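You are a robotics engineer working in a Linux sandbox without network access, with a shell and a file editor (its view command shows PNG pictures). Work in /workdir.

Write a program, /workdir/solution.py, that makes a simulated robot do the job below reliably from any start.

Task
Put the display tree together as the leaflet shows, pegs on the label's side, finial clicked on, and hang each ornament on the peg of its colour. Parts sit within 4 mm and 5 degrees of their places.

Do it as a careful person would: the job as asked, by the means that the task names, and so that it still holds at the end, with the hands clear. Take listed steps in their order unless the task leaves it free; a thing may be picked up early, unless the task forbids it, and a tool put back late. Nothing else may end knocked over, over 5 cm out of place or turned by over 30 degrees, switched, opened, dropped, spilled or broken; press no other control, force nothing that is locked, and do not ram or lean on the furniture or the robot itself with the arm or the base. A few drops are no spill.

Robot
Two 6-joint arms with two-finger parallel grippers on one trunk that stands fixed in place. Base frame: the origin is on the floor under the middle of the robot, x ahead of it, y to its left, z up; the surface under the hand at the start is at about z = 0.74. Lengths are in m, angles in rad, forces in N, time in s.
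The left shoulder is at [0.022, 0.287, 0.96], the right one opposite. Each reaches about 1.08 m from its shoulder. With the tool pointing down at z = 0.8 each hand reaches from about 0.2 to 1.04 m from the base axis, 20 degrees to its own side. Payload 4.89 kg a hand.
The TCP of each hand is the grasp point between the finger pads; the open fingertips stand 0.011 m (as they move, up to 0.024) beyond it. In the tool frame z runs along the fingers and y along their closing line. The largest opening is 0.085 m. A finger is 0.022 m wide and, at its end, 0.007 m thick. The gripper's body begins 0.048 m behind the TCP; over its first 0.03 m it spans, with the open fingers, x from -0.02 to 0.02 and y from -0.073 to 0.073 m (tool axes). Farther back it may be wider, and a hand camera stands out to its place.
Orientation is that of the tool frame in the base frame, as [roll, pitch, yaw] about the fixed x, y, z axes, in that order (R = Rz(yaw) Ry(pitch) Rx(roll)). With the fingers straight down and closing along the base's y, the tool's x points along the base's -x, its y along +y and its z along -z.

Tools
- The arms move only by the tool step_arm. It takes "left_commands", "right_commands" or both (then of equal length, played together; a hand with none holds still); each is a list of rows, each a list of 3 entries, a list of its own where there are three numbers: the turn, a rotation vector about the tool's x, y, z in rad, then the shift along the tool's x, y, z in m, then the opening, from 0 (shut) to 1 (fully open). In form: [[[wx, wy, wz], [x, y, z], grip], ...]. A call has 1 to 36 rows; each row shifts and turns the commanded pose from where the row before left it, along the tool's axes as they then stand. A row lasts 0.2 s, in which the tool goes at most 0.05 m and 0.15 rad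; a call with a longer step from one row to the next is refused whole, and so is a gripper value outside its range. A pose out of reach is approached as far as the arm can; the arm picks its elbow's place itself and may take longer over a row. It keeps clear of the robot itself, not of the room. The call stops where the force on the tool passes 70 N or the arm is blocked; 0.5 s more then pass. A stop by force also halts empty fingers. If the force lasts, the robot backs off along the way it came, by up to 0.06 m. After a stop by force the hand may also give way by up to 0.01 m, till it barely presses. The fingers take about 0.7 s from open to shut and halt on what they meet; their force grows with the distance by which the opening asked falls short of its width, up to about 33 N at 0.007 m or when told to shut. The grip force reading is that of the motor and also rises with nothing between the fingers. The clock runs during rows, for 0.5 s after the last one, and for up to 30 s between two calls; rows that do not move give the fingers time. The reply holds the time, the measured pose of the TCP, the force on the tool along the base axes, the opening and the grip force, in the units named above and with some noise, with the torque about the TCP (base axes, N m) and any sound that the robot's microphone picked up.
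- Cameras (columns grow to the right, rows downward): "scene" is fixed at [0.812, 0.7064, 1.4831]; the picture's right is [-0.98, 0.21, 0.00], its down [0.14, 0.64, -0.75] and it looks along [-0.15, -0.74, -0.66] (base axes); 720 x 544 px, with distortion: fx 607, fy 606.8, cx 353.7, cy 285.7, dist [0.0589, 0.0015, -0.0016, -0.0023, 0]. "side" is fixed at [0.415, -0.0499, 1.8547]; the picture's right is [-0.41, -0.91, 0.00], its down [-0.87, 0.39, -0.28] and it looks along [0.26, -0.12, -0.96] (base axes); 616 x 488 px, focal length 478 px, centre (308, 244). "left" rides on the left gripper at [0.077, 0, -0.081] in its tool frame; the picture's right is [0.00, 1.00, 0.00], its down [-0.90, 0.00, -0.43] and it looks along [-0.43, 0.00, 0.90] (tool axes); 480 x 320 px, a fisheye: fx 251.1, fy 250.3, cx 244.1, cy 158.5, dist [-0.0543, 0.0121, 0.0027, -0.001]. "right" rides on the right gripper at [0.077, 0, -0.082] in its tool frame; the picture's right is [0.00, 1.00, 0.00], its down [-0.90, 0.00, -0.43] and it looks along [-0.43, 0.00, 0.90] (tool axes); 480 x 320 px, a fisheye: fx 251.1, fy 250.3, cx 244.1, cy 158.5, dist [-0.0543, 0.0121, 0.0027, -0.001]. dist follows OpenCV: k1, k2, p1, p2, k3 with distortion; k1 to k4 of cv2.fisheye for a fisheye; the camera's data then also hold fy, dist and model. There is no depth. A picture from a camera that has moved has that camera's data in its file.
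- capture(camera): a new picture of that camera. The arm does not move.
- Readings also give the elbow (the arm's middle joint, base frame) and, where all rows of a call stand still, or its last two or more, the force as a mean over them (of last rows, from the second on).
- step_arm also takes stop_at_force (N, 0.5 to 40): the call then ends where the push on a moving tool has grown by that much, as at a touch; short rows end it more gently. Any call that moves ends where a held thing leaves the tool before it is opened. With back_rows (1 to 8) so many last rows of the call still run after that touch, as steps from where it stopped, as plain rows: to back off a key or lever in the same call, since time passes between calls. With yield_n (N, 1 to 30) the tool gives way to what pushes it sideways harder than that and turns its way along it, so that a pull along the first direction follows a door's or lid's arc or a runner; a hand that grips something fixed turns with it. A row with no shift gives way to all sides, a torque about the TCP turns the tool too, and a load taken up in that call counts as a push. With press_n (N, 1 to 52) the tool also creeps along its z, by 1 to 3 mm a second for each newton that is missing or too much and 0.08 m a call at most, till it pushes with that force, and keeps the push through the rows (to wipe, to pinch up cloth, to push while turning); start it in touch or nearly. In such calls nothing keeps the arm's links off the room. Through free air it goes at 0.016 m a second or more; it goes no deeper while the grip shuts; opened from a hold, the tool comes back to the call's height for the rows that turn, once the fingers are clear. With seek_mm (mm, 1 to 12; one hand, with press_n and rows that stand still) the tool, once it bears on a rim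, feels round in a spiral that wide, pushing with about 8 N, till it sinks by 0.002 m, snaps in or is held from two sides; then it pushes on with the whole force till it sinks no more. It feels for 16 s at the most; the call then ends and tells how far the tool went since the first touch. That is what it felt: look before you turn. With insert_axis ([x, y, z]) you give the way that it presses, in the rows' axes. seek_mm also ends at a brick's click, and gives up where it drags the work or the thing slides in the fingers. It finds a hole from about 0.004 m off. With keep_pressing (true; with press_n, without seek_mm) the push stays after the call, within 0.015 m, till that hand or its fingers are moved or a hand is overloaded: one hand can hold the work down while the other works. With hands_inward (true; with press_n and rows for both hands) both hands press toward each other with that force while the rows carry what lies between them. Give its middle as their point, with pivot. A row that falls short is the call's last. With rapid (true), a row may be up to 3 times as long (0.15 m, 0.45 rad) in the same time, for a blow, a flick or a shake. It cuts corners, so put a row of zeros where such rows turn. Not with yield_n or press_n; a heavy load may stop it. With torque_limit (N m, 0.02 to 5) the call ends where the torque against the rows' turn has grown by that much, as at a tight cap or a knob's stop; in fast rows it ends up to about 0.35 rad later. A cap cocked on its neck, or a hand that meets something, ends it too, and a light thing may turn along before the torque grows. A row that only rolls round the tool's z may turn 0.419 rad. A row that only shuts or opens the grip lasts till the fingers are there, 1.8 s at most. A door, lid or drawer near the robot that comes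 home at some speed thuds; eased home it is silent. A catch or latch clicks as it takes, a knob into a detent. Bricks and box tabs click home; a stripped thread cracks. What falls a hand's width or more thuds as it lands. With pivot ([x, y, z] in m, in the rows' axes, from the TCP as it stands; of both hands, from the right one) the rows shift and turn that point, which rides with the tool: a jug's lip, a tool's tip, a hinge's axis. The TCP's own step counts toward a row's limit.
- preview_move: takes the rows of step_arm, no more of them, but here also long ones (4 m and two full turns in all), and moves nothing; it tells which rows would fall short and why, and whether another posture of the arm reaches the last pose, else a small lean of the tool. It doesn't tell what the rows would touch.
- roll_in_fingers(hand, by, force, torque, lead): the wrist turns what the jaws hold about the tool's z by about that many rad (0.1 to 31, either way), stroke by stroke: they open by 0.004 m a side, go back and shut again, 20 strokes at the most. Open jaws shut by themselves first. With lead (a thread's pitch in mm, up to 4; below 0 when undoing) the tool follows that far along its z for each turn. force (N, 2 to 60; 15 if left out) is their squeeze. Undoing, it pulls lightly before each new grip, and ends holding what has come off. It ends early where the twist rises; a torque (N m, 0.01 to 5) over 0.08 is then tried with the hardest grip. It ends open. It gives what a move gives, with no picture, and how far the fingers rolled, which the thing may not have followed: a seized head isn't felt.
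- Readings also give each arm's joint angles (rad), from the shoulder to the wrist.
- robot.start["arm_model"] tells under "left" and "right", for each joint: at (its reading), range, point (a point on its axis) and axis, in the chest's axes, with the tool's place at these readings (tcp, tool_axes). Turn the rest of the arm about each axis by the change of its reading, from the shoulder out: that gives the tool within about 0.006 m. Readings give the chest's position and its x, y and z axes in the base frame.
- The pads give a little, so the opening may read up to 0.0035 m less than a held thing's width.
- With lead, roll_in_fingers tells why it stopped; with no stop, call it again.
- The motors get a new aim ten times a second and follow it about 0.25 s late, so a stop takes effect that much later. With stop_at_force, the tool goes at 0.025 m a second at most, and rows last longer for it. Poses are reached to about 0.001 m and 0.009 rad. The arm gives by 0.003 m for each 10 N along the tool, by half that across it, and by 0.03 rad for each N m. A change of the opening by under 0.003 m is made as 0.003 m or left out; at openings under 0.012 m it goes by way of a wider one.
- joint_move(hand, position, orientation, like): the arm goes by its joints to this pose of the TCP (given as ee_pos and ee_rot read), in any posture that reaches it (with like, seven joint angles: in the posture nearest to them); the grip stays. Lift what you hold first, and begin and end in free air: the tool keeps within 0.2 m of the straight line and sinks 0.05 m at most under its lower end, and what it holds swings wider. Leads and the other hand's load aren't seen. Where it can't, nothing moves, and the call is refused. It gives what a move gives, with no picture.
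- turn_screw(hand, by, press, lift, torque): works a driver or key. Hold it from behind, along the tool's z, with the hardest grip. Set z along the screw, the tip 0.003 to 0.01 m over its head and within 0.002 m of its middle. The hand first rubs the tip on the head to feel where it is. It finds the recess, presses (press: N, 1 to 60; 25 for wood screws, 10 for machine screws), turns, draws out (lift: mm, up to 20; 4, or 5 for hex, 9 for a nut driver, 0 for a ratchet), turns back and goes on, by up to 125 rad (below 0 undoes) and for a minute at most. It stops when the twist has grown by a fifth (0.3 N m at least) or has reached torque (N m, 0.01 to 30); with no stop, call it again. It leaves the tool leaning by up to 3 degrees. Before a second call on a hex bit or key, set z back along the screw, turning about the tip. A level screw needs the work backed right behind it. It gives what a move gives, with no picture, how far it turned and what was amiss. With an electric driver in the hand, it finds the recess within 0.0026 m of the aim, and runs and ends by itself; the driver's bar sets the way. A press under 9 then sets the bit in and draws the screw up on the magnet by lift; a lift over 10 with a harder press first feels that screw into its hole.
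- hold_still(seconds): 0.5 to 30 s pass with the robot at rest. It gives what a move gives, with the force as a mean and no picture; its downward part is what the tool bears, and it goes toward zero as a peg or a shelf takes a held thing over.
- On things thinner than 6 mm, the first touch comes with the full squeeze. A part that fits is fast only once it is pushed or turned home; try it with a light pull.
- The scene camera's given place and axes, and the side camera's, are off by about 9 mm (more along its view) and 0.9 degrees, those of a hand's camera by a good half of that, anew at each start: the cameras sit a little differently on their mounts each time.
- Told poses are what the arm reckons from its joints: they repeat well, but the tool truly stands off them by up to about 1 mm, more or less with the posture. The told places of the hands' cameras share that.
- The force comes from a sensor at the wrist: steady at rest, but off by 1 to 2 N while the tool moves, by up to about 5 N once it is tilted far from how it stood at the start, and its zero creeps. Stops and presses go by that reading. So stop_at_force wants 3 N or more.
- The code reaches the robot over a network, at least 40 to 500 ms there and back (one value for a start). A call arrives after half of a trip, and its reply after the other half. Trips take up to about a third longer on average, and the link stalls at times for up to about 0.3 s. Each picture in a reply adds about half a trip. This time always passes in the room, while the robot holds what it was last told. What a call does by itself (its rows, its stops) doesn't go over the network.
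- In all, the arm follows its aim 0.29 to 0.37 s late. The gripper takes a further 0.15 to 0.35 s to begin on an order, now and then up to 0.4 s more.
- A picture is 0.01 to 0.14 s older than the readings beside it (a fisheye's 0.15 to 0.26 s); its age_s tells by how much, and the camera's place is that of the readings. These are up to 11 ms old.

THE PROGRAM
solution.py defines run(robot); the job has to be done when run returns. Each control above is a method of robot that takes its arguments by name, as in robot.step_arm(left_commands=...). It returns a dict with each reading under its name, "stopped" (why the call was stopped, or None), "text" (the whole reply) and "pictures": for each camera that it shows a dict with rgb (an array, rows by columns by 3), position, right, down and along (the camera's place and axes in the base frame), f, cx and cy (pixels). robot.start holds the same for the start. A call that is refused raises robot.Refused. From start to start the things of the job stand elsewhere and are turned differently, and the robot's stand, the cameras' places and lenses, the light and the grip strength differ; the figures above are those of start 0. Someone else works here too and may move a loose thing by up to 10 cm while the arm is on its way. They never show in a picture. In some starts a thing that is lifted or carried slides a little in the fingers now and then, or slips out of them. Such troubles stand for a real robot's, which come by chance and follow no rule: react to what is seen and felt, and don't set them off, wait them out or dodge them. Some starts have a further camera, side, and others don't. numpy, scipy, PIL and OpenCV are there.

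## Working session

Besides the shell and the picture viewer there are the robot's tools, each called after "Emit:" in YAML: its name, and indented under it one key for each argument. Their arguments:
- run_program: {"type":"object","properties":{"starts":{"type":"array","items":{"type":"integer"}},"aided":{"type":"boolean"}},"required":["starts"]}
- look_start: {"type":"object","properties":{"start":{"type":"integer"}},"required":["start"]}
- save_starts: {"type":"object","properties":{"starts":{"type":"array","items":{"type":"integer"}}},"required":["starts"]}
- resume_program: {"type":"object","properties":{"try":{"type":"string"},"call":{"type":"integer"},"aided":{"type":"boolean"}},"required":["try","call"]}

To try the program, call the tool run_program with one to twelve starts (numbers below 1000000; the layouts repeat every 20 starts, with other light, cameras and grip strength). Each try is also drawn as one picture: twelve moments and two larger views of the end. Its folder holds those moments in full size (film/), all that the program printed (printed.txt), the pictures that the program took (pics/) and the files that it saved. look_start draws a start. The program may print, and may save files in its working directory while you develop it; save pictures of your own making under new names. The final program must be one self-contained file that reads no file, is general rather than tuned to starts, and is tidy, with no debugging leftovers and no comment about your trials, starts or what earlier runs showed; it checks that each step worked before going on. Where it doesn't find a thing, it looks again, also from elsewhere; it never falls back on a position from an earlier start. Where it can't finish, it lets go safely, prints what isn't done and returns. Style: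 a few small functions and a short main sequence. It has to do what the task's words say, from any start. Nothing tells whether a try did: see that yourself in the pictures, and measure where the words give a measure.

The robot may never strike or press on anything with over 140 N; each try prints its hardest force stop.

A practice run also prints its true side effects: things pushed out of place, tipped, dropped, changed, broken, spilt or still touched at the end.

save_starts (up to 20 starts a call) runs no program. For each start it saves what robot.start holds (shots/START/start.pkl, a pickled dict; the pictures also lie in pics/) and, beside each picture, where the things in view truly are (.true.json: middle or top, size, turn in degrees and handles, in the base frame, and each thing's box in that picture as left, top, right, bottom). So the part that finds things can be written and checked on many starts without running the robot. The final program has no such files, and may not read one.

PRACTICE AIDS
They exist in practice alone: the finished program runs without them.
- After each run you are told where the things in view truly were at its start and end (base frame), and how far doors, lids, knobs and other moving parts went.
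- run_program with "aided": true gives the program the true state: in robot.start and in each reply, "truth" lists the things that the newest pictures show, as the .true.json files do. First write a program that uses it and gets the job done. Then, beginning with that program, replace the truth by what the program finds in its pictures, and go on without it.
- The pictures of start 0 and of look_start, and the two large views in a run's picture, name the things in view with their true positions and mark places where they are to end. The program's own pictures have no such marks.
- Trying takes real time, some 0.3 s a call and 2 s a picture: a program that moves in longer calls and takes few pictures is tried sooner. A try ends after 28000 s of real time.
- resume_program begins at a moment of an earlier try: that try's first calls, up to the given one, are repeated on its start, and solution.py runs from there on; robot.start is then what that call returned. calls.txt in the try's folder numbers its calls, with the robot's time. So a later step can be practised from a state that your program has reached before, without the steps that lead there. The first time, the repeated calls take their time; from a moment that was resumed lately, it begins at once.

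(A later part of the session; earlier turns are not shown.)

```bash
cd /workdir && cat src/p1.py
```

```text
"""Builds the display tree and hangs its ornaments.

Poses are 4 x 4 matrices in metres, turns are in degrees, outlines of parts in millimetres.
"""
import itertools
from contextlib import suppress
from copy import copy

import cv2
import numpy as np
from scipy import fft
from scipy.ndimage import distance_transform_edt, gaussian_filter
from scipy.sparse import coo_matrix
from scipy.sparse.csgraph import dijkstra
from scipy.spatial import KDTree
from scipy.spatial.transform import Rotation

MM = 1e-3
TABLE = 0.74
OPEN = 0.085
X, Y, Z = np.eye(3)
inv = np.linalg.inv
norm = np.linalg.norm


# ---------------------------------------------------------------- poses

def pose(place=(0, 0, 0), axes=np.eye(3)):
    T = np.eye(4)
    T[:3, :3], T[:3, 3] = axes, place
    return T


def shift(x=0., y=0., z=0.):
    return pose((x, y, z))


def turn(axis, degrees):
    return pose(axes=Rotation.from_rotvec(np.radians(degrees) * axis).as_matrix())


def twist(v):
    """The pose for a shift and a rotation vector, or the poses for rows of them."""
    T = np.tile(np.eye(4), v.shape[:-1] + (1, 1))
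    T[..., :3, 3], T[..., :3, :3] = v[..., :3], Rotation.from_rotvec(v[..., 3:]).as_matrix()
    return T


def untwist(T):
    return np.r_[T[:3, 3], Rotation.from_matrix(T[:3, :3]).as_rotvec()]


def carry(T, points):
    return np.asarray(points) @ T[:3, :3].T + T[:3, 3]


def unit(v):
    return v / (norm(v, axis=-1, keepdims=True) + 1e-12)


def heading(T):
    return np.degrees(np.arctan2(T[1, 0], T[0, 0]))


def wrap(degrees):
    return (degrees + 180) % 360 - 180


def corners(low, high):
    return np.array(list(itertools.product(*zip(low, high))), float)


# ---------------------------------------------------------------- outlines: rows of point and direction

def line(a, b, gap=3.):
    a, b = np.array(a, float), np.array(b, float)
    n = max(2, round(norm(b - a) / gap))
    return np.hstack([a + (b - a) * (np.arange(n)[:, None] + 0.5) / n, np.tile(unit(b - a), (n, 1))])


def circle(centre, r, n=16, u=X, v=Y):
    a = np.arange(n)[:, None] * 2 * np.pi / n
    return np.hstack([centre + r * (np.cos(a) * u + np.sin(a) * v), np.cos(a) * v - np.sin(a) * u])


def frame(x, y, cut, gap):
    return np.vstack([line((s * (x - cut), s * y, 0), (s * (cut - x), s * y, 0), gap) for s in (1, -1)] +
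                     [line((s * x, s * (cut - y), 0), (s * x, s * (y - cut), 0), gap) for s in (1, -1)])


def rosette(radius, r, start):
    return np.vstack([circle(radius * turn(Z, start + 45 * k)[:3, 0], r, 8) for k in range(8)])


def tube(spine, r, eye):
    side = r * unit(np.cross(spine[:, 3:], spine[:, :3] - eye))
    return np.vstack([np.hstack([spine[:, :3] + s * side, spine[:, 3:]]) for s in (1, -1)])


def block(low, high, eye):
    """The edges of a box that stand against what is behind it."""
    edges = []
    for a, b in itertools.combinations(corners(low, high), 2):
        facing = np.where(a == high, eye > a, eye < a)
        if (a == b).sum() == 2 and facing[a == b].sum() == 1:
            edges.append(line(a + unit(b - a), b - unit(b - a), np.sqrt(norm(b - a)) / 3))
    return np.vstack(edges)


def foot_outline(eye):
    return np.vstack([frame(79.3, 54.3, 6, 3), rosette(41.5, 7.4, 22.5), rosette(41.5, 3.05, 22.5),
                      rosette(25.5, 2.45, 0), rosette(51.1, 1.9, 0)])


def mast_outline(eye):
    """From its lower shoulder, with the thin end toward x."""
    steps = [block((a, -h, -h), (b, h, h), eye) for a, b, h in ((-105, 0, 10), (0, 92, 7.8), (92, 108, 5.6))]
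    return np.vstack(steps + [tube(line((109, 0, 0), (117, 0, 0), 2), 3.75, eye)])


def butt_outline(eye):
    """The upper edges of the lying mast's thick end."""
    sides = [line((-104, y, 10), (-80, y, 10), 2) for y in (-10, 10)]
    return np.vstack([line((-105, -9, 10), (-105, 9, 10), 1)] + sides)


def peg(x):
    """A peg's root in its arm's frame; it points along its own -y."""
    return shift(x * MM, -0.014, -0.008) @ turn(X, -5.2)


def arm_outline(half, hole, pegs):
    """From the top of the hole, with the pegs toward -y."""
    dots = [circle(x * X, 6.25) for p in pegs for x in ([p] if p else [-16, 16])]
    dots += [circle((p + d) * X, 3.05, 8) for p in pegs if p for d in (-11.6, 11.6)]
    top = np.vstack(dots + [frame(hole, hole, 1, 1.5), frame(half, 14, 3, 5)])
    lower_edge = line((3 - half, -14, -16), (half - 3, -14, -16), 5)
    front = np.vstack([circle((p, -14, -8), 6.25, v=Z) for p in pegs] + [lower_edge])
    spines = np.vstack([line(*carry(peg(p), [-0.005 * Y, -0.025 * Y]) / MM) for p in pegs])
    return lambda eye: np.vstack([top] * int(eye[2] > 10) + [front] * int(eye[1] < -50) + [tube(spines, 2.25, eye)])


def arm_front_outline(half, pegs):
    """From the middle of the face that bears the pegs, with the arm's top toward y."""
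    return lambda eye: np.vstack([frame(half, 8, 1, 5)] + [circle(p * X, 6.25) for p in pegs])


def ornament_outline(eye):
    """From the middle of the face, with the ring toward x; from near by the dots and the back edge show too."""
    back = circle(-9 * Z, 24, 64)
    detail = [rosette(17.5, 3.1, 22.5), rosette(10.8, 2.2, 0), back[back[:, :2] @ eye[:2] / 24 - 24 > 0.25 * norm(eye)]]
    ring = tube(circle(RING / MM, 7.85, 20), 2.1, eye)
    return np.vstack([circle(0 * X, 24, 64), ring] + detail * int(norm(eye) < 220))


def finial_outline(eye):
    """From the middle of the ball."""
    u = unit(np.cross(eye, Y + 0.3 * X))
    ball, rim = circle(0 * X, 14.3, 48, u, np.cross(unit(eye), u)), circle(-17.2 * Z, 13.2, 32)
    base = np.vstack([rim[rim[:, :2] @ eye[:2] > 0], tube(line(-16 * Z, -8 * Z, 1.5), 13.2, eye)])
    return np.vstack([ball[ball[:, 2] > -5], base[norm(np.cross(base[:, :3], unit(eye)), axis=1) > 16]])


def tray_outline(x, y):
    return lambda eye: np.vstack([frame(x, y, 8, 4), frame(x - 6, y - 6, 4, 4)])


def fingers_outline(eye):
    """The pads of the open fingers, in the tool frame."""
    ends = (((-10.5, 42.6, -23), (-10.5, 42.6, 8)),
            ((-8, 42.6, 11.2), (8, 42.6, 11.2)), ((-8, 42.6, -26.1), (6, 42.6, -26.1)),
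            ((11, 44.2, -23), (11, 44.2, 7)), ((11, 49.5, -23), (11, 49.5, 2)),
            ((11, 44.5, 8.4), (11, 48.5, 8.4)), ((11, 45, -25.8), (11, 49, -25.8)))
    pad = np.vstack([line(a, b, 1) for a, b in ends])
    return np.vstack([pad, pad * [1, -1, 1, 1, -1, 1]])


def leaflet_outline(eye):
    """From the middle of the lower edge; the sheet leans toward y."""
    sides = [line((x, 0, 0), (x, 30, 60)) for x in (-210, 210)]
    return np.vstack(sides + [line((-210, 0, 0), (210, 0, 0), 5)])


def slab(low, high, gap=6.):
    """Points that fill a box."""
    lines = [np.linspace(a, b, int(np.ceil((b - a) / gap)) + 1) for a, b in zip(low, high)]
    return np.array(list(itertools.product(*lines)))


class Thing:
    """A thing's looks and shape, its pose as last seen, and whether it is on the tree or has fallen.

    Its origin lies `rest` mm over the table. Its paint shows at a share `cover` of the points `on`, and not at `off`.
    `body` is its points for keeping clear of it, `turns` the headings to try for it, `width` its width in the fingers,
    `blocked` the closing lines of the grasps that have met something.
    """

    def __init__(self, name, outline, rest=0, paint=None, on=None, off=None, body=(), turns=(0,), width=0, cover=0.6):
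        self.name, self.outline, self.rest, self.paint, self.cover = name, outline, rest * MM, paint, cover
        self.patches = [(rows[:, :3] * MM, sign / len(rows)) for sign, rows in ((1, on), (-1, off)) if rows is not None]
        self.body = np.vstack([np.zeros((0, 3))] + [rows[:, :3] for rows in body]) * MM
        self.turns, self.width, self.pose, self.blocked = turns, width * MM, None, []
        self.mounted = self.fallen = False

    def edges(self, T, eye):
        rows = self.outline(carry(inv(T), eye) / MM)
        return rows[:, :3] * MM, rows[:, 3:]


RING = np.array([33, 0, -4.5]) * MM
BRIM = circle(0 * X, 21.5, 48)
PEGS = {'long arm': dict(green=129, yellow=43, orange=-43, red=-129), 'short arm': dict(pink=86, purple=0, blue=-86)}
STICKS = ('mast', *PEGS)
HUES = dict(green=116, yellow=50, orange=24, red=1, pink=335, purple=271, blue=225)
SATURATIONS = dict(green=0.48, yellow=0.68, orange=0.68, red=0.62, pink=0.37, purple=0.4, blue=0.57)


def make_things():
    """A paint is a hue, its spread, a range of saturation and a range of brightness."""
    bright, middle, all_round, across = (0.3, 9), np.zeros(3), range(0, 360, 3), range(-110, -69, 2)
    wood, brown, black = (40, 45, (0.06, 9), bright), (22, 16, (0.22, 0.8), (-1, 0.8)), (0, 999, (-1, 9), (-1, 0.5))
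    gold, white = (46, 10, (0.48, 9), bright), (0, 999, (-1, 0.2), (0.45, 9))
    paints = {name: (hue, 13, (0.45, 9), bright) if hue < 60 else (hue, 24, (0.22, 9), bright)
              for name, hue in HUES.items()}
    mast_ends = np.vstack([line(-102 * X, -85 * X), line(90 * X, 107 * X)])
    round_mast = np.vstack([circle(centre, 3) for centre in (-115 * X, 127 * X, (112, 12, 0), (112, -12, 0))])
    before_leaflet = line((-210, -15, 0), (210, -15, 0))
    things = [
        Thing('foot', foot_outline, 30, black, frame(72, 52, 0, 3), None,
              [slab((-85, -60, 0), (85, 60, 0))], range(0, 180, 5)),
        Thing('mast', mast_outline, 15, brown, mast_ends, round_mast,
              [slab((-105, -10, -10), (118, 10, 10), 10)], all_round, 20, 1),
        Thing('finial', finial_outline, 19, gold, circle(middle, 9), circle(middle, 21),
              [circle(middle, 14), circle(10 * Z, 10), circle(14 * Z, 3), circle(-17 * Z, 13)], [0], 28),
        Thing('leaflet', leaflet_outline, 0, white, line((-210, 10, 20), (210, 10, 20)), before_leaflet,
              [carry(turn(X, -27), slab((-210, 0, 0), (210, 0, 300), 12))], across, cover=0.2)]
    for name, half, hole, colour in (('long arm', 150, 8, 'red'), ('short arm', 107, 5.8, 'blue')):
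        body = [slab((-half, -14, 0), (half, 14, 0))] + [slab((x, -46, -4), (x, -14, -4)) for x in PEGS[name].values()]
        pegs, dot, paint = PEGS[name].values(), PEGS[name][colour] * X, paints[colour]
        things += [Thing(name, arm_outline(half, hole, pegs), 21, paint, circle(dot, 3), None, body, all_round, 28),
                   Thing(name + ' front', arm_front_outline(half, pegs), 33, paint, circle(dot, 4.5), turns=all_round)]
    for name, half in (('stick tray', 120), ('ornament tray', 110)):
        rim = [frame(165, half, 0, 4), frame(159, half - 6, 0, 4)]
        on, off = frame(162, half - 3, 0, 4), frame(153, half - 12, 0, 4)
        things.append(Thing(name, tray_outline(165, half), 9, wood, on, off, rim, across))
    for name, paint in paints.items():
        body = [circle(middle, r, 2 * r) for r in (24, 16, 6)] + [circle(RING / MM, 10)]
        things.append(Thing(name, ornament_outline, 12, paint, BRIM, None, body, range(0, 360, 10), 48))
    return {thing.name: thing for thing in things}


# ---------------------------------------------------------------- seeing

UNITS = np.repeat([MM, np.radians(1)], 3)
OFFSETS = np.array(sorted(itertools.product(np.arange(-18, 19, 1.5), repeat=3), key=norm))
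SCATTER = np.vstack([np.zeros(6), np.random.default_rng(0).triangular(-2.2, 0, 2.2, (8000, 6))])


def sample(image, uv):
    uv = uv.astype(np.float32)
    return cv2.remap(image, uv[..., 0], uv[..., 1], cv2.INTER_LINEAR)


def fingertip(width):
    """How far the fingertips stand beyond the TCP."""
    return np.interp(width, [0.019, 0.028, 0.047, 0.064, 0.085], [0.0245, 0.0239, 0.0216, 0.0182, 0.0111])


class View:
    """A picture of a hand's fisheye camera; `clear` marks the pixels that the fingers leave free."""

    def __init__(self, picture, tool, width, camera):
        self.pose, self.lens = tool @ camera, picture
        self.rgb = cv2.GaussianBlur(picture['rgb'].astype(np.float32) / 255, (0, 0), 0.6)
        self.lab = cv2.cvtColor(self.rgb, cv2.COLOR_RGB2Lab)
        self.clear = np.zeros(self.rgb.shape[:2], np.uint8)
        cv2.circle(self.clear, (round(picture['cx']), round(picture['cy'])), 240, 1, -1)
        self.clear[:4], self.clear[-4:], self.clear[:, :4], self.clear[:, -4:] = 0, 0, 0, 0
        tip, gap = fingertip(width), width / 2 - 0.0005
        pad = corners((-0.012, gap, tip - 0.04), (0.012, gap + 0.009, tip + 0.001))
        link = corners((-0.014, gap + 0.004, tip - 0.055), (0.014, gap + 0.024, tip - 0.02))
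        knuckle = np.vstack([link - 0.012 * Z, corners((-0.02, 0.01, -0.075), (0.02, 0.068, -0.055))])
        for part, side in itertools.product((pad, link, knuckle), (1, -1)):
            hull = cv2.convexHull(np.round(self.pixels(carry(tool, part * [1, side, 1]))).astype(np.int32))
            cv2.fillConvexPoly(self.clear, hull, 0)

    def project(self, q):
        lens, r = self.lens, np.hypot(q[..., 0], q[..., 1]) + 1e-12
        a = np.minimum(np.arctan2(r, q[..., 2]), 1.4)
        s = a * np.polyval(list(lens['dist'])[::-1] + [1], a * a) / r
        return np.stack([lens['cx'] + lens['f'] * s * q[..., 0], lens['cy'] + lens['fy'] * s * q[..., 1]], -1)

    def pixels(self, points):
        return self.project(carry(inv(self.pose), points))

    def shows(self, uv):
        return sample(self.clear, uv[None])[0] > 0


def nearest_edges(view, uv, normal, reach):
    """How far along each normal the likeliest edge lies, and how plain it is."""
    s = np.arange(-reach - 1, reach + 1.1, 0.5)
    path, along = uv[:, None] + s[:, None] * normal[:, None], normal[:, None, ::-1] * [1, -1]
    profile = sum(sample(view.lab, path + k * along) for k in (-1, 0, 1)) / 3
    slope, s = norm(profile[:, 2:] - profile[:, :-2], axis=-1), s[1:-1]
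    peak = (slope[:, 1:-1] >= slope[:, :-2]) & (slope[:, 1:-1] > slope[:, 2:])
    k = 1 + np.argmax(peak * np.sqrt(slope[:, 1:-1]) * np.exp(-0.5 * (s[1:-1] / reach) ** 2), 1)
    a, b, c = (slope[np.arange(len(k)), k + d] for d in (-1, 0, 1))
    offset = s[k] + np.clip(0.25 * (a - c) / np.minimum(a - 2 * b + c, -1e-6), -0.5, 0.5)
    return offset, peak.any(1) * np.clip(b / 4, 0, 1) ** 2


def edge_terms(view, thing, T, sigma, reach):
    points, directions = thing.edges(T, view.pose[:3, 3])
    uv = view.pixels(carry(T, points))
    normal = unit(view.pixels(carry(T, points + 1e-4 * directions)) - uv)[:, ::-1] * [1, -1]
    slopes = [((view.pixels(carry(T @ twist(d), points)) - uv) * normal).sum(1) * 1e3 for d in np.diag(sigma) * 1e-3]
    return np.column_stack(slopes + [*nearest_edges(view, uv, normal, reach)])[view.shows(uv)]


def fit(views, thing, T, doubt, x=np.zeros(6)):
    """Fits the outline to the edges near T, whose doubt is in mm and degrees along its own axes; begins x doubts off.

    Returns the pose and its quality: the share of the outline that lies on edges, less a little for a long way from T.
    """
    sigma = doubt * UNITS
    for reach in (4, 3, 3, 2, 2, 1.5):
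        terms = np.vstack([edge_terms(view, thing, T @ twist(x * sigma), sigma, reach) for view in views])
        J, offset, plain, d = terms[:, :6], terms[:, 6], terms[:, 7], np.zeros(6)
        for _ in range(6):
            weight = plain / (1 + ((offset - J @ d) / (0.25 * reach)) ** 2) ** 2
            d = np.linalg.solve(J.T @ (J * weight[:, None]) + np.eye(6), J.T @ (weight * offset) - x)
        x = x + d
    return T @ twist(x * sigma), plain @ (np.abs(offset - J @ d) < 0.8) / max(len(plain), 40) - 0.015 * x @ x


def likeness(view, paint):
    hue, spread, saturation, brightness = paint
    h, s, v = np.moveaxis(cv2.cvtColor(view.rgb, cv2.COLOR_RGB2HSV), -1, 0)
    v = v / np.percentile(v[view.clear > 0], 75)
    within = [np.clip(np.minimum(c - low, high - c) / 0.1 + 0.5, 0, 1)
              for c, (low, high) in ((s, saturation), (v, brightness))]
    return (np.exp(-0.5 * (wrap(h - hue) / spread) ** 4) * within[0] * within[1] * view.clear).astype(np.float32)


def edge_field(lab, faint):
    """For each pixel, the plainness of its edge and twice the angle of its normal, as a complex number."""
    g = np.gradient(lab, axis=0) + 1j * np.gradient(lab, axis=1)
    return ((g * g).sum(-1) / ((np.abs(g) ** 2).sum(-1) + faint)).astype(np.complex64)


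def spot(view, thing, T, span, turns, others=()):
    """Searches T's plane within span, but not where others lie, for the thing's outline and paint.

    Returns the best pose and its score.
    """
    eye, cell = carry(inv(T), view.pose[:3, 3]), (2.5 if span > 0.05 else 2) * MM
    n = fft.next_fast_len(int(2 * (span + norm(thing.edges(T, view.pose[:3, 3])[0], axis=1).max()) / cell) + 16)
    grid = np.dstack([*(np.mgrid[:n, :n] - n // 2) * cell, np.zeros((n, n))])
    uv = view.pixels(carry(T, grid))
    edges = edge_field(sample(view.lab, uv), 6) * cv2.erode(sample(view.clear, uv), np.ones((3, 3)))
    edges = fft.fft2(gaussian_filter(edges, 0.7) - gaussian_filter(edges, 4))
    painted = fft.fft2(sample(likeness(view, thing.paint), uv))

    def flat(points):
        return (eye + (points - eye) * eye[2] / (eye[2] - points[:, 2:]))[:, :2] @ [1, 1j] / cell

    def match(image, where, weights):
        kernel, at = np.zeros((n, n), np.complex64), np.round(where)
        np.add.at(kernel, (at.real.astype(int) % n, at.imag.astype(int) % n), weights)
        return fft.ifft2(image * fft.fft2(kernel).conj()).real

    best, allowed = (T, 0), (np.abs(grid) <= span).all(-1)
    for place in others:
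        allowed &= norm(carry(T, grid) - place, axis=-1) > 0.03
    for spin in (turn(Z, degrees) for degrees in turns):
        points, directions = (carry(spin, rows) for rows in thing.edges(T @ spin, view.pose[:3, 3]))
        along = np.exp(2j * np.angle(flat(points + 1e-4 * directions) - flat(points)))
        paint = sum(match(painted, flat(carry(spin, patch)), weight) for patch, weight in thing.patches)
        score = match(edges, flat(points), -along / len(points)) * np.clip(paint / thing.cover, 0, 1) * allowed
        k = np.unravel_index(score.argmax(), score.shape)
        if score[k] > best[1]:
            best = T @ shift(*grid[k]) @ spin, score[k]
    return best


def likeliest(views, thing, poses):
    """The indices of the first pose and of those of the many others that lie best on edges."""
    score = 0
    for view in views:
        points, directions = (rows[::2] for rows in thing.edges(poses[0], view.pose[:3, 3]))
        here, ahead = (view.pixels(carry(poses[0], points + s * directions)) for s in (0, 1e-4))
        along = (ahead - here) @ [1j, 1]
        edges = gaussian_filter(edge_field(view.lab, 2) * view.clear, 1.5)
        uv = view.pixels(points @ poses[:, :3, :3].transpose(0, 2, 1) + poses[:, None, :3, 3])
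        score += ((sample(edges.real, uv) + 1j * sample(edges.imag, uv)) @ -np.exp(-2j * np.angle(along))).real
    return [0, *np.argsort(-score)[:8]]


def best_of(fits):
    return max(fits, key=lambda found: found[1])


def search(views, thing, poses, doubt):
    """The best fit near any of the poses."""
    return best_of(fit(views, thing, poses[k], doubt) for k in likeliest(views, thing, poses))


def refit(views, thing, T, doubt):
    """The best fit within twice the doubt of T."""
    poses = T @ twist(SCATTER * doubt * UNITS)
    return best_of(fit(views, thing, T, doubt, SCATTER[k]) for k in likeliest(views, thing, poses))


def find_camera(pictures, tool):
    """The camera's pose in the tool frame, from where it sees the open fingers; `tool` goes with the last picture."""
    axes = Rotation.from_matrix(np.column_stack([pictures[-1][axis] for axis in ('right', 'down', 'along')]))
    told = inv(tool) @ pose(pictures[-1]['position'], axes.as_matrix())
    views = [View(picture, np.eye(4), OPEN, told) for picture in pictures]
    for view in views:
        view.clear[:] = 1
    poses = np.array([pose(offset * MM) for offset in OFFSETS])
    fingers = search(views, Thing('fingers', fingers_outline), poses, (2, 2, 2, 0.3, 0.3, 0.3))[0]
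    return inv(fingers) @ told
```

```bash
cd /workdir && cat src/p2.py
```

```text
# ---------------------------------------------------------------- moving

STRETCH = 0.805


class Missed(Exception):
    """A step has not worked."""


def need(condition, complaint):
    if not condition:
        raise Missed(complaint)


def hand_at(point, bearing=0., tilt=0., spin=0.):
    """The tool pose that leans by `tilt` from straight down toward `bearing`; with no spin its camera trails."""
    return shift(*point) @ turn(Z, bearing) @ turn(Y, 180 - tilt) @ turn(Z, spin)


def apart(A, B):
    """The distance and the angle between two poses."""
    v = untwist(inv(A) @ B)
    return norm(v[:3]), np.degrees(norm(v[3:]))


def near(A, B, distance, degrees):
    return np.all(np.less(apart(A, B), (distance, degrees)))


def at_height(T, z):
    return shift(z=z - T[2, 3]) @ T


def raised(T, z):
    return at_height(T, max(z, T[2, 3]))


def steps_through(poses, step, degrees=8):
    """The poses, with as many between them as keeps each step within the length and the angle."""
    path = poses[:1]
    for a, b in zip(poses, poses[1:]):
        n = int(1 + np.max(np.divide(apart(a, b), (step, degrees))))
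        spin, way = untwist(inv(a) @ b) * [0, 0, 0, 1, 1, 1], b[:3, 3] - a[:3, 3]
        path += [pose(way * s) @ a @ twist(spin * s) for s in np.arange(1, n + 1) / n]
    return path


class Hand:
    """One arm: `at` is its measured pose and `aim` the commanded one; its wrist stays to the left of `fence`.

    `hold` is the pose of the thing `held` in the tool frame, and `span` the opening that it was gripped with.
    """

    def __init__(self, robot, name):
        self.robot, self.name, self.side = robot, name, 1 if name == 'left' else -1
        self.read(robot.start)
        self.aim, self.grip, self.fence = self.at, 1., -1.
        self.camera = self.held = self.hold = self.span = None

    def read(self, reply):
        axes = Rotation.from_euler('xyz', reply[self.name + '_ee_rot']).as_matrix()
        self.at, self.width = pose(reply[self.name + '_ee_pos'], axes), reply[self.name + '_gripper_width']
        self.reply = reply

    def wrist(self, T):
        """The last joint's angle for a tool pose, and how far the arm has to stretch for it."""
        centre = carry(T, -0.242 * Z) - [0.06, 0.42 * self.side, 0.96]
        swing = np.arctan2(centre[1], centre[0]) + self.side * np.arcsin(0.134 / np.hypot(*centre[:2]))
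        normal = np.array([-np.sin(swing), np.cos(swing), 0])
        cross = unit(np.cross(T[:3, 2], normal))
        roll = np.degrees(np.arctan2(-cross @ T[:3, 1], -cross @ T[:3, 0]))
        return roll, norm(centre - 0.1 * cross + self.side * 0.134 * normal)

    def reaches(self, T):
        roll, stretch = self.wrist(T)
        return abs(roll) < 170 and stretch < STRETCH and carry(T, -0.242 * Z)[1] > self.fence

    def drawn_in(self, T):
        """The pose, moved toward the robot as far as the arm's length demands."""
        poses = (shift(-0.01 * k) @ T for k in range(15))
        return next((P for P in poses if self.wrist(P)[1] < STRETCH), T)

    def rolled(self, place, z, like):
        """The tool pose at a place and along z that has the last joint at the angle `like`."""
        x = unit(np.cross(Y, z))
        T = pose(place, np.column_stack([x, np.cross(unit(z), x), unit(z)]))
        return T @ turn(Z, self.wrist(T)[0] - like)

    def move(self, *goals, step=0.04, rest=2, **options):
        """Goes straight through the goals, at most `step` a row. Returns whether nothing stopped it."""
        path = steps_through([self.aim, *goals], step)[1:]
        for first in range(0, max(len(path), 1), 28):
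            leg = steps_through([self.aim] + path[first:first + 28], 1.1 * step, 8.3)
            leg += leg[-1:] * rest
            if len(leg) > 37:
                return False
            steps = [untwist(inv(a) @ b) for a, b in zip(leg, leg[1:])]
            rows = [[v[3:].tolist(), v[:3].tolist(), self.grip] for v in steps]
            self.read(self.robot.step_arm(**{self.name + '_commands': rows}, **options))
            self.aim = leg[-1] if near(leg[-1], self.at, 2.5 * MM, 1.2) and not self.reply['stopped'] else self.at
            if self.reply['stopped']:
                return False
        return True

    def way(self, *poses):
        """A path by way of the poses that keeps the last joint within its range."""
        path = []
        for ends in zip(poses, poses[1:]):
            a, b = (np.r_[T[:3, 3], T[:3, 2], self.wrist(T)[0]] for T in ends)
            n = int(1 + max(norm((b - a)[:3]) / 0.035, (60 * norm((b - a)[3:6]) + abs(b - a)[6]) / 7))
            path += [self.rolled(v[:3], v[3:6], v[6]) for v in np.linspace(a, b, n + 1)[1:]]
        return path

    def go(self, *goals):
        """Goes through free air by way of the goals."""
        went = self.move(*self.way(self.aim, *goals))
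        if went and not near(self.at, goals[-1], 2.5 * MM, 1.2):
            went = self.move(goals[-1])
        complaint = self.reply['stopped'] or 'the %s hand fell short' % self.name
        need(went and near(self.at, goals[-1], 5 * MM, 3), complaint)

    def fly(self, goal, height):
        """Rises, crosses over at the height or above, and comes down."""
        self.go(self.drawn_in(raised(self.aim, height)), self.drawn_in(raised(goal, height)), goal)

    def settle(self, goal):
        """Makes a short move as exactly as the arm can."""
        for _ in range(4):
            self.move(goal, step=0.01, rest=1)
            if apart(self.at, goal)[0] < 0.7 * MM:
                break
            self.aim = pose(self.at[:3, 3], self.aim[:3, :3])

    def touch(self, goal, force=5, step=4 * MM):
        """Goes to the goal unless it meets something. Returns whether it got there."""
        return self.move(goal, step=step, stop_at_force=force)

    def fingers(self, width):
        self.grip = float(width / OPEN)
        self.move(rest=6)

    def picture(self):
        return self.robot.capture(camera=self.name)['pictures'][self.name]

    def look(self):
        return View(self.picture(), self.at, self.width, self.camera)


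def obstacles(things, *skip):
    known = [thing for thing in things.values() if thing.pose is not None and thing not in skip]
    return np.vstack([carry(thing.pose, thing.body) for thing in known])


def room(points, T, width):
    """The distance of each point from the hand at T, with its fingers that far apart."""
    p, gap, tip = carry(inv(T), points) / MM, width / 2 / MM, fingertip(width) / MM
    p[:, 1] = np.abs(p[:, 1])
    boxes = np.array([((-11, gap - 4, tip - 37), (11, gap + 8, tip)), ((-14, gap, tip - 67), (14, gap + 24, tip - 20)),
                      ((-20, 0, -78), (20, 68, -45)), ((-55, 0, -200), (38, 45, -75)), ((38, 0, -115), (102, 25, -70)),
                      ((-60, 0, -310), (60, 60, -170))])
    beyond = np.maximum(boxes[:, 0] - p[:, None], p[:, None] - boxes[:, 1])
    return (norm(np.maximum(beyond, 0), axis=-1) + np.minimum(beyond.max(-1), 0)).min(-1) * MM
```

```bash
cd /workdir && sed -n 1,345p src/p3.py
```

```text
# ---------------------------------------------------------------- finding

HIGH = 1.05
GAPE = 0.01
FLAT = (3, 3, 0.3, 0.2, 0.2, 2)
LOOKOUTS = dict(left=[(0.58, 0.22), (0.76, 0.18), (0.84, -0.04), (0.60, -0.04)], right=[(0.74, -0.32), (0.55, -0.32)])
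LEAST_SCORE = {'foot': 0.14, 'mast': 0.1, 'long arm': 0.2, 'short arm': 0.2, 'finial': 0.4,
               'leaflet': 0.1, 'stick tray': 0.08, 'ornament tray': 0.08}


def overhead(hand, x, y):
    """Takes the hand to where its camera looks down on a place."""
    x, y, hand.grip = max(x, 0.45), max(y, hand.fence + 0.01), 1.
    poses = [hand_at((x - 0.007 * tilt, y, HIGH), 0, tilt) for tilt in range(0, 41, 5)]
    hand.fly(next((T for T in poses if hand.reaches(T)), poses[-1]), HIGH)


def park(hand):
    home = hand_at((0.38, 0.42 * hand.side, HIGH + 0.08))
    if not near(hand.at, home, 0.02, 5):
        hand.fly(home, HIGH)


def colour_at(view, T):
    """The colour of the ornament at T."""
    rim = sample(view.rgb, view.pixels(carry(T, BRIM[:, :3] * MM))[None])
    hue, saturation, _ = cv2.cvtColor(rim, cv2.COLOR_RGB2HSV)[0].T
    hue, saturation = np.degrees(np.angle(saturation ** 2 @ np.exp(1j * np.radians(hue)))), np.median(saturation)
    return min(HUES, key=lambda name: np.hypot(wrap(HUES[name] - hue), 100 * (SATURATIONS[name] - saturation)))


def sight(views, thing, place, span):
    """Looks for a lying thing within span of a place and keeps its pose. Returns whether it was there."""
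    flat, others = shift(*place[:2], TABLE + thing.rest), []
    while len(others) < 4:
        found = []
        for view in views:
            T, score = spot(view, thing, flat, span, thing.turns, others)
            if score > LEAST_SCORE.get(thing.name, 0.3):
                T, quality = fit([view], thing, T, (3, 3, 2, 0.5, 0.5, 4))
                found.append((T, score * quality, view))
        if not found:
            break
        T, _, view = best_of(found)
        if thing.name not in HUES or colour_at(view, T) == thing.name:
            thing.pose = T
            return True
        others.append(T[:3, 3])
    return False


def find(hand, thing, likely=None):
    """Looks down on the thing's likely or last place, and failing that all over the table. Returns the picture."""
    places = [(*place, 0.2) for place in LOOKOUTS[hand.name] + [(0.72, -0.08), (0.55, -0.08)]]
    for x, y, span in [(*(thing.pose[:2, 3] if likely is None else likely), 0.15)] + places:
        overhead(hand, x, y)
        view = hand.look()
        if sight([view], thing, (x, y), span):
            return view
    raise Missed('the %s is not to be seen' % thing.name)


def survey(hand, things):
    """Learns where the hand's camera sits and where the things on its side of the table lie.

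    The stick tray is sought round the sticks, the leaflet beyond the ornament tray.
    """
    shots = []
    for place in LOOKOUTS[hand.name]:
        overhead(hand, *place)
        shots.append((hand.picture(), hand.at))
    hand.camera = find_camera([picture for picture, _ in shots], hand.at)
    views = [View(*shot, hand.width, hand.camera) for shot in shots]

    def locate(name, likely=np.mean(LOOKOUTS[hand.name], 0) + (0.05, -0.03), span=0.28):
        if not sight(views, things[name], likely, span):
            find(hand, things[name], likely)
        return things[name].pose[:2, 3]

    if hand.side > 0:
        places = [locate(name) for name in (*STICKS, 'foot', 'finial')]
        locate('stick tray', np.median(places[:3], 0), 0.1)
    else:
        x, y = [locate(name) for name in (*HUES, 'ornament tray')][-1]
        locate('leaflet', (x + 0.33, y), 0.12)
        hand.fence = y - 0.07


def look_at(hand, point, distance, bearing, tilt):
    """Takes a picture of a point toward the bearing, or as nearly so as the hand reaches."""
    leans = [hand_at((0, 0, 0), share * bearing, tilt) for share in np.linspace(1, 0, 10)]
    poses = [pose(point - carry(T @ hand.camera, distance * Z)) @ T for T in leans]
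    hand.fly(next(filter(hand.reaches, poses), poses[0]), HIGH)
    return hand.look()


def label_shows(view, T):
    """Whether the long side toward T's -y is brighter in its middle than at its ends."""
    middle, ends = (np.median(sample(view.rgb, view.pixels(carry(T, slab(*box, 2) * MM))[None]))
                    for box in (((-45, -60, -20), (45, -60, -10)), ((62, -60, -20), (72, -60, -10))))
    return middle > 1.7 * ends


def find_foot(hand, things):
    """Finds the foot, with its label toward its -y (as before, once it bears an arm); the tree's parts go with it."""
    foot, before = copy(things['foot']), things['foot'].pose
    find(hand, foot)
    bearing = wrap(2 * (heading(foot.pose) + 90 + 35 * hand.side)) / 2 - 35 * hand.side
    foot.pose = shift(*foot.pose[:2, 3], TABLE + foot.rest) @ turn(Z, bearing - 90)
    view = look_at(hand, carry(foot.pose, -0.03 * Y), 0.3, np.clip(bearing * hand.side, -90, 30) * hand.side, 15)
    confirm([view], foot, FLAT)
    facing = near(before, foot.pose, np.inf, 90) if things['long arm'].mounted else label_shows(view, foot.pose)
    things['foot'].pose = foot.pose @ turn(Z, 0 if facing else 180)
    for thing in things.values():
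        if thing.mounted and not near(before, things['foot'].pose, 4 * MM, 3):
            thing.pose = things['foot'].pose @ inv(before) @ thing.pose


# ---------------------------------------------------------------- taking and letting go

HOVER = shift(z=0.015)
HAND_CORNERS = np.array([(102, 0, -70), (-55, 0, -75)]) * MM
SLIDES = np.array([shift(x * MM, 0, z * MM + 0.01) @ turn(Y, a) @ shift(z=-0.01) for x, z, a in OFFSETS])


def girth(thing, G):
    """The thing's width in the fingers with the grasp G; an ornament may also be taken from rim to ring."""
    return thing.width + 19 * MM * (thing.name in HUES and abs(G[0, 1]) > 0.9)


def handy(hand, T):
    """Whether the hand reaches T with its fingers closing level and its camera and body clear of the table."""
    return abs(T[2, 1]) < 0.25 and carry(T, HAND_CORNERS)[:, 2].min() > TABLE + 0.01 and hand.reaches(T)


def best_grasp(hand, things, thing, grasps):
    """Of the grasps, given with their drawbacks, the one that is within reach and has most room.

    Returns it with the shift by which the hand comes and goes: straight up, or else out from under the tree.
    """
    points = obstacles(things, thing)
    points = points[norm(points - thing.pose[:3, 3], axis=1) < 0.45]
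    tall, roof = points[:, 2] > max(thing.pose[2, 3], TABLE + 0.02), KDTree(points[points[:, 2] > TABLE + 0.06, :2])
    for out in (shift(z=0.06), pose(0.04 * Z - 0.07 * things['foot'].pose[:3, 1])):
        best, most, way = None, -np.inf, steps_through([np.eye(4), HOVER, out, shift(z=0.06) @ out], 0.05)
        for G, drawback in grasps if roof.query(carry(out @ thing.pose, thing.body)[:, :2])[0].min() > 8 * MM else ():
            T = thing.pose @ G
            drawback = MM * (drawback + 4 * sum(abs(T[:3, 1] @ across) > 0.9 for across in thing.blocked))
            if 6 * MM - drawback > most and handy(hand, T):
                gaps = np.min([room(points, off @ T, girth(thing, G) + GAPE) for off in way], axis=0)
                if gaps[tall].min(initial=1) > 3 * MM and gaps.min(initial=6 * MM) - drawback > most:
                    best, most = G, gaps.min(initial=6 * MM) - drawback
        if best is not None:
            return best, out
    raise Missed('the %s is out of reach' % thing.name)


def lies_on(support, thing):
    return np.all(np.abs(carry(inv(support.pose), thing.pose[:3, 3])[:2]) < support.body.max(0)[:2])


def socket_shows(view, T):
    """Whether the finial at T has a dark spot on top."""
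    light = sample(view.lab, view.pixels(carry(T, slab((-8, -8, 14), (8, 8, 14), 1) * MM))[None])[0, :, 0]
    return np.percentile(light, 6) < 0.35 * np.median(light)


def tumbled(views, thing, T, quality):
    """A better pose than T, if any, for a thing that is propped up or a finial that lies on its head or side."""
    if thing.name == 'finial' and socket_shows(views[-1], T):
        return T @ turn(X, 180) @ shift(z=3 * MM)
    if quality > 0.75:
        return None
    if thing.name == 'finial':
        poses = [pose(T[:3, 3]) @ turn(Z, degrees) @ turn(Y, 87) for degrees in range(0, 360, 15)]
        T = best_of(fit(views, thing, P, (4, 4, 4, 8, 1, 0.1)) for P in poses)[0]
    else:
        T = refit(views, thing, shift(z=0.012) @ thing.pose, (6, 6, 9, 4, 6, 2))[0]
        T = refit(views, thing, T, (3, 3, 3, 3, 2, 1))[0]
    T, better = fit(views[-1:], thing, T, (2, 2, 1, 0.5, 0.5, 0.5))
    return T if better > max(quality + 0.12, 0.55) else None


def close_in(hand, things, thing, grasps, far_view=None):
    """Takes the open fingers round the thing, by sight. Returns the grasp and the way out."""
    grasp, out = best_grasp(hand, things, thing, grasps)
    spin = 5 if thing.name in HUES else 0.1
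    doubt = np.array((4, 4, 1.5, 1, 1, 3) if thing.name in STICKS else (4, 4, 4, 3, 3, spin))
    hand.grip = (girth(thing, grasp) + GAPE) / OPEN
    hand.fly(out @ thing.pose @ grasp, HIGH)
    view = hand.look()
    T, quality = refit([view], thing, thing.pose, doubt)
    other = far_view and tumbled([far_view, view], thing, T, quality)
    if other is not None:
        thing.pose = other
        return close_in(hand, things, thing, grasps)
    need(quality > 0.4, 'the %s is no longer there' % thing.name)
    thing.pose = T
    hand.touch(HOVER @ thing.pose @ grasp)
    confirm([hand.look()], thing, doubt / 2, 0.4)
    hand.touch(thing.pose @ grasp)
    if not near(hand.at, thing.pose @ grasp, 4 * MM, 3):
        thing.blocked.append(hand.at[:3, 1])
        raise Missed('something is in the way of the %s' % thing.name)
    return grasp, out


def take(hand, things, thing, grasps):
    """Finds the thing and lifts it. Returns the grasp."""
    view = find(hand, thing)
    if thing.name in HUES:
        floor = 5 * lies_on(things['ornament tray'], thing) + 30 * lies_on(things['foot'], thing)
        thing.pose = at_height(thing.pose, TABLE + (floor + 9) * MM)
    for other in map(things.get, (*HUES, 'finial')):
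        if other is not thing and not other.mounted and near(other.pose, thing.pose, 0.2, np.inf):
            sight([view], other, other.pose[:2, 3], 0.12)
    grasp, out = close_in(hand, things, thing, grasps, view)
    hand.fingers(0)
    need(abs(hand.width - girth(thing, grasp)) < 3.5 * MM, 'the fingers missed the %s' % thing.name)
    along_pads = untwist(inv(hand.at) @ thing.pose @ grasp) * [1, 0, 1, 0, 1, 0]
    hand.held, hand.hold, hand.span = thing, twist(along_pads) @ inv(grasp), hand.width
    hand.go(HOVER @ hand.aim, out @ hand.aim)
    return grasp


def fetch(hand, things, thing, good, spare):
    """Takes the thing with a good grasp; one that lies awkwardly is first laid in the clear with a spare one."""
    grasp = take(hand, things, thing, good + spare)
    if any(grasp is G for G, _ in spare):
        lay_aside(hand, things)
        take(hand, things, thing, good)


def check_hold(hand):
    """Sees how the held thing now sits in the fingers. Returns the picture.

    An arm can only slide along the pads; of the finial only the ball shows, which tells nothing of a turn.
    """
    thing, held = hand.held, hand.at @ hand.hold
    need(abs(hand.width - hand.span) < 3.5 * MM, 'the %s has slipped' % thing.name)
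    view, across = hand.look(), 0.2 if thing.name in PEGS else 2
    doubt = np.array([2, across, 2, across, 2, across])
    T, quality = fit([view], thing, held, doubt / 4)
    if thing.name == 'finial':
        slid, better = refit([view], thing, held, (4, 4, 1.5, 0.1, 0.1, 0.1))
    else:
        slid, better = search([view], thing, hand.at @ SLIDES @ hand.hold, doubt)
    if better > quality + 0.12:
        T, quality = slid, better
    need(quality > 0.35, 'the %s has moved in the fingers' % thing.name)
    hand.hold = inv(hand.at) @ T
    return view


def confirm(views, thing, doubt, least=0.3):
    T, quality = refit(views, thing, thing.pose, doubt)
    need(quality > least, 'the %s is no longer there' % thing.name)
    thing.pose = T


def let_go(hand, back=0.06):
    hand.held.pose = hand.at @ hand.hold
    hand.fingers(min(hand.span + 0.016, OPEN))
    hand.held = None
    hand.move(hand.aim @ shift(z=-back))


def bring(hand, things, T):
    """Carries the held thing to T, no higher than it must."""
    goal, points = T @ inv(hand.hold), obstacles(things, hand.held)
    for height in (0.81, 0.87, 0.93, 1.02):
        way = hand.way(raised(hand.aim, height), raised(goal, height))
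        load = np.vstack([carry(tool @ hand.hold, hand.held.body) for tool in way])
        gaps = [room(points, tool, hand.width).min() for tool in way]
        if min(*gaps, KDTree(points).query(load)[0].min(), load[:, 2].min() - TABLE) > 0.02:
            break
    hand.fly(goal, height)


def lay_down(hand, things, T):
    bring(hand, things, HOVER @ T)
    hand.touch(shift(z=-0.008) @ T @ inv(hand.hold), 4, 2 * MM)
    let_go(hand)


def ways_to_lie(hand):
    """The turns, with their drawbacks, that let the held thing be taken well; an upturned finial lies down first."""
    if hand.held.name != 'finial':
        headings = [-90] if hand.held.name in STICKS else [180, 120, -120]
        return [(turn(Z, degrees), 5 * k) for k, degrees in enumerate(headings)]
    across = np.degrees(np.arctan2(hand.hold[1, 1], hand.hold[1, 0]))
    lying = [(turn(X, -87) @ turn(Z, degrees - across), 99) for degrees in (0, 180)]
    return [(turn(Z, -90 * k), 5 * k) for k in range(4)] + lying


def lay_aside(hand, things):
    """Lays the held thing at the freest place in its tray where the hand has room."""
    thing, tray = hand.held, things['stick tray' if hand.side > 0 else 'ornament tray']
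    points = obstacles(things, thing)
    others, options = KDTree(points[:, :2]), []
    for place, (R, drawback) in itertools.product(slab((-132, -80, 0), (132, 80, 0), 11) * MM, ways_to_lie(hand)):
        T = at_height(pose(carry(tray.pose, place)), TABLE + thing.rest + 2 * MM) @ R
        gap = others.query(carry(T, thing.body)[:, :2])[0].min()
        options += [(drawback * MM - gap, T)] * int(gap > 4 * MM)
    for _, T in sorted(options, key=lambda option: option[0]):
        if handy(hand, T @ inv(hand.hold)) and room(points, T @ inv(hand.hold), hand.span + GAPE).min() > 3 * MM:
            return lay_down(hand, things, T)
    raise Missed('there is no place for the %s' % thing.name)


def recover(hand, things):
    """After a miss: puts what the hand still holds back where it lay, or notes where it fell, and rises."""
    hand.move(rest=4)
    if hand.held and hand.width > hand.span / 2:
        lay_down(hand, things, hand.held.pose)
    elif hand.held:
        hand.held.pose, hand.held.fallen = at_height(hand.at @ hand.hold, TABLE + hand.held.rest), True
        hand.held = None
    hand.fingers(max(hand.width, 0.045))
    hand.move(hand.aim @ shift(z=-0.03), shift(z=0.03) @ hand.aim @ shift(z=-0.03))


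def seat(hand, T, force, slack):
    """Lowers the held thing to within slack of T; where it catches on the way, lifts it a little and tries beside."""
    for k in range(20):
        aside = turn(Z, 137.5 * k)[:2, 0] @ [1.2 * np.cross(hand.at[:3, 1], Z), 0.5 * hand.at[:3, 1]] * np.sqrt(k) * MM
        height = (hand.at @ hand.hold - T)[2, 3]
        hand.settle(pose(aside + (height + 4 * MM * (k > 0)) * Z) @ T @ inv(hand.hold))
        free = hand.touch(pose(aside - 10 * MM * Z) @ T @ inv(hand.hold), force, 2 * MM)
        need(hand.width > hand.span - 3.5 * MM, 'the %s has slipped' % hand.held.name)
        need(not free, 'the %s meets nothing' % hand.held.name)
        if (hand.at @ hand.hold - T)[2, 3] < slack:
            return
    raise Missed('the %s does not go home' % hand.held.name)


# ---------------------------------------------------------------- the foot's way

def work_place(things):
    """Where both hands can work on the tree: beside the stick tray, short of the leaflet, label to the right."""
    leaflet = carry(things['leaflet'].pose, [0.21 * X, -0.21 * X])[:, 0].min()
    return shift(min(leaflet - 0.2, 0.77), things['stick tray'].pose[1, 3] - 0.25, TABLE + 0.03)
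```

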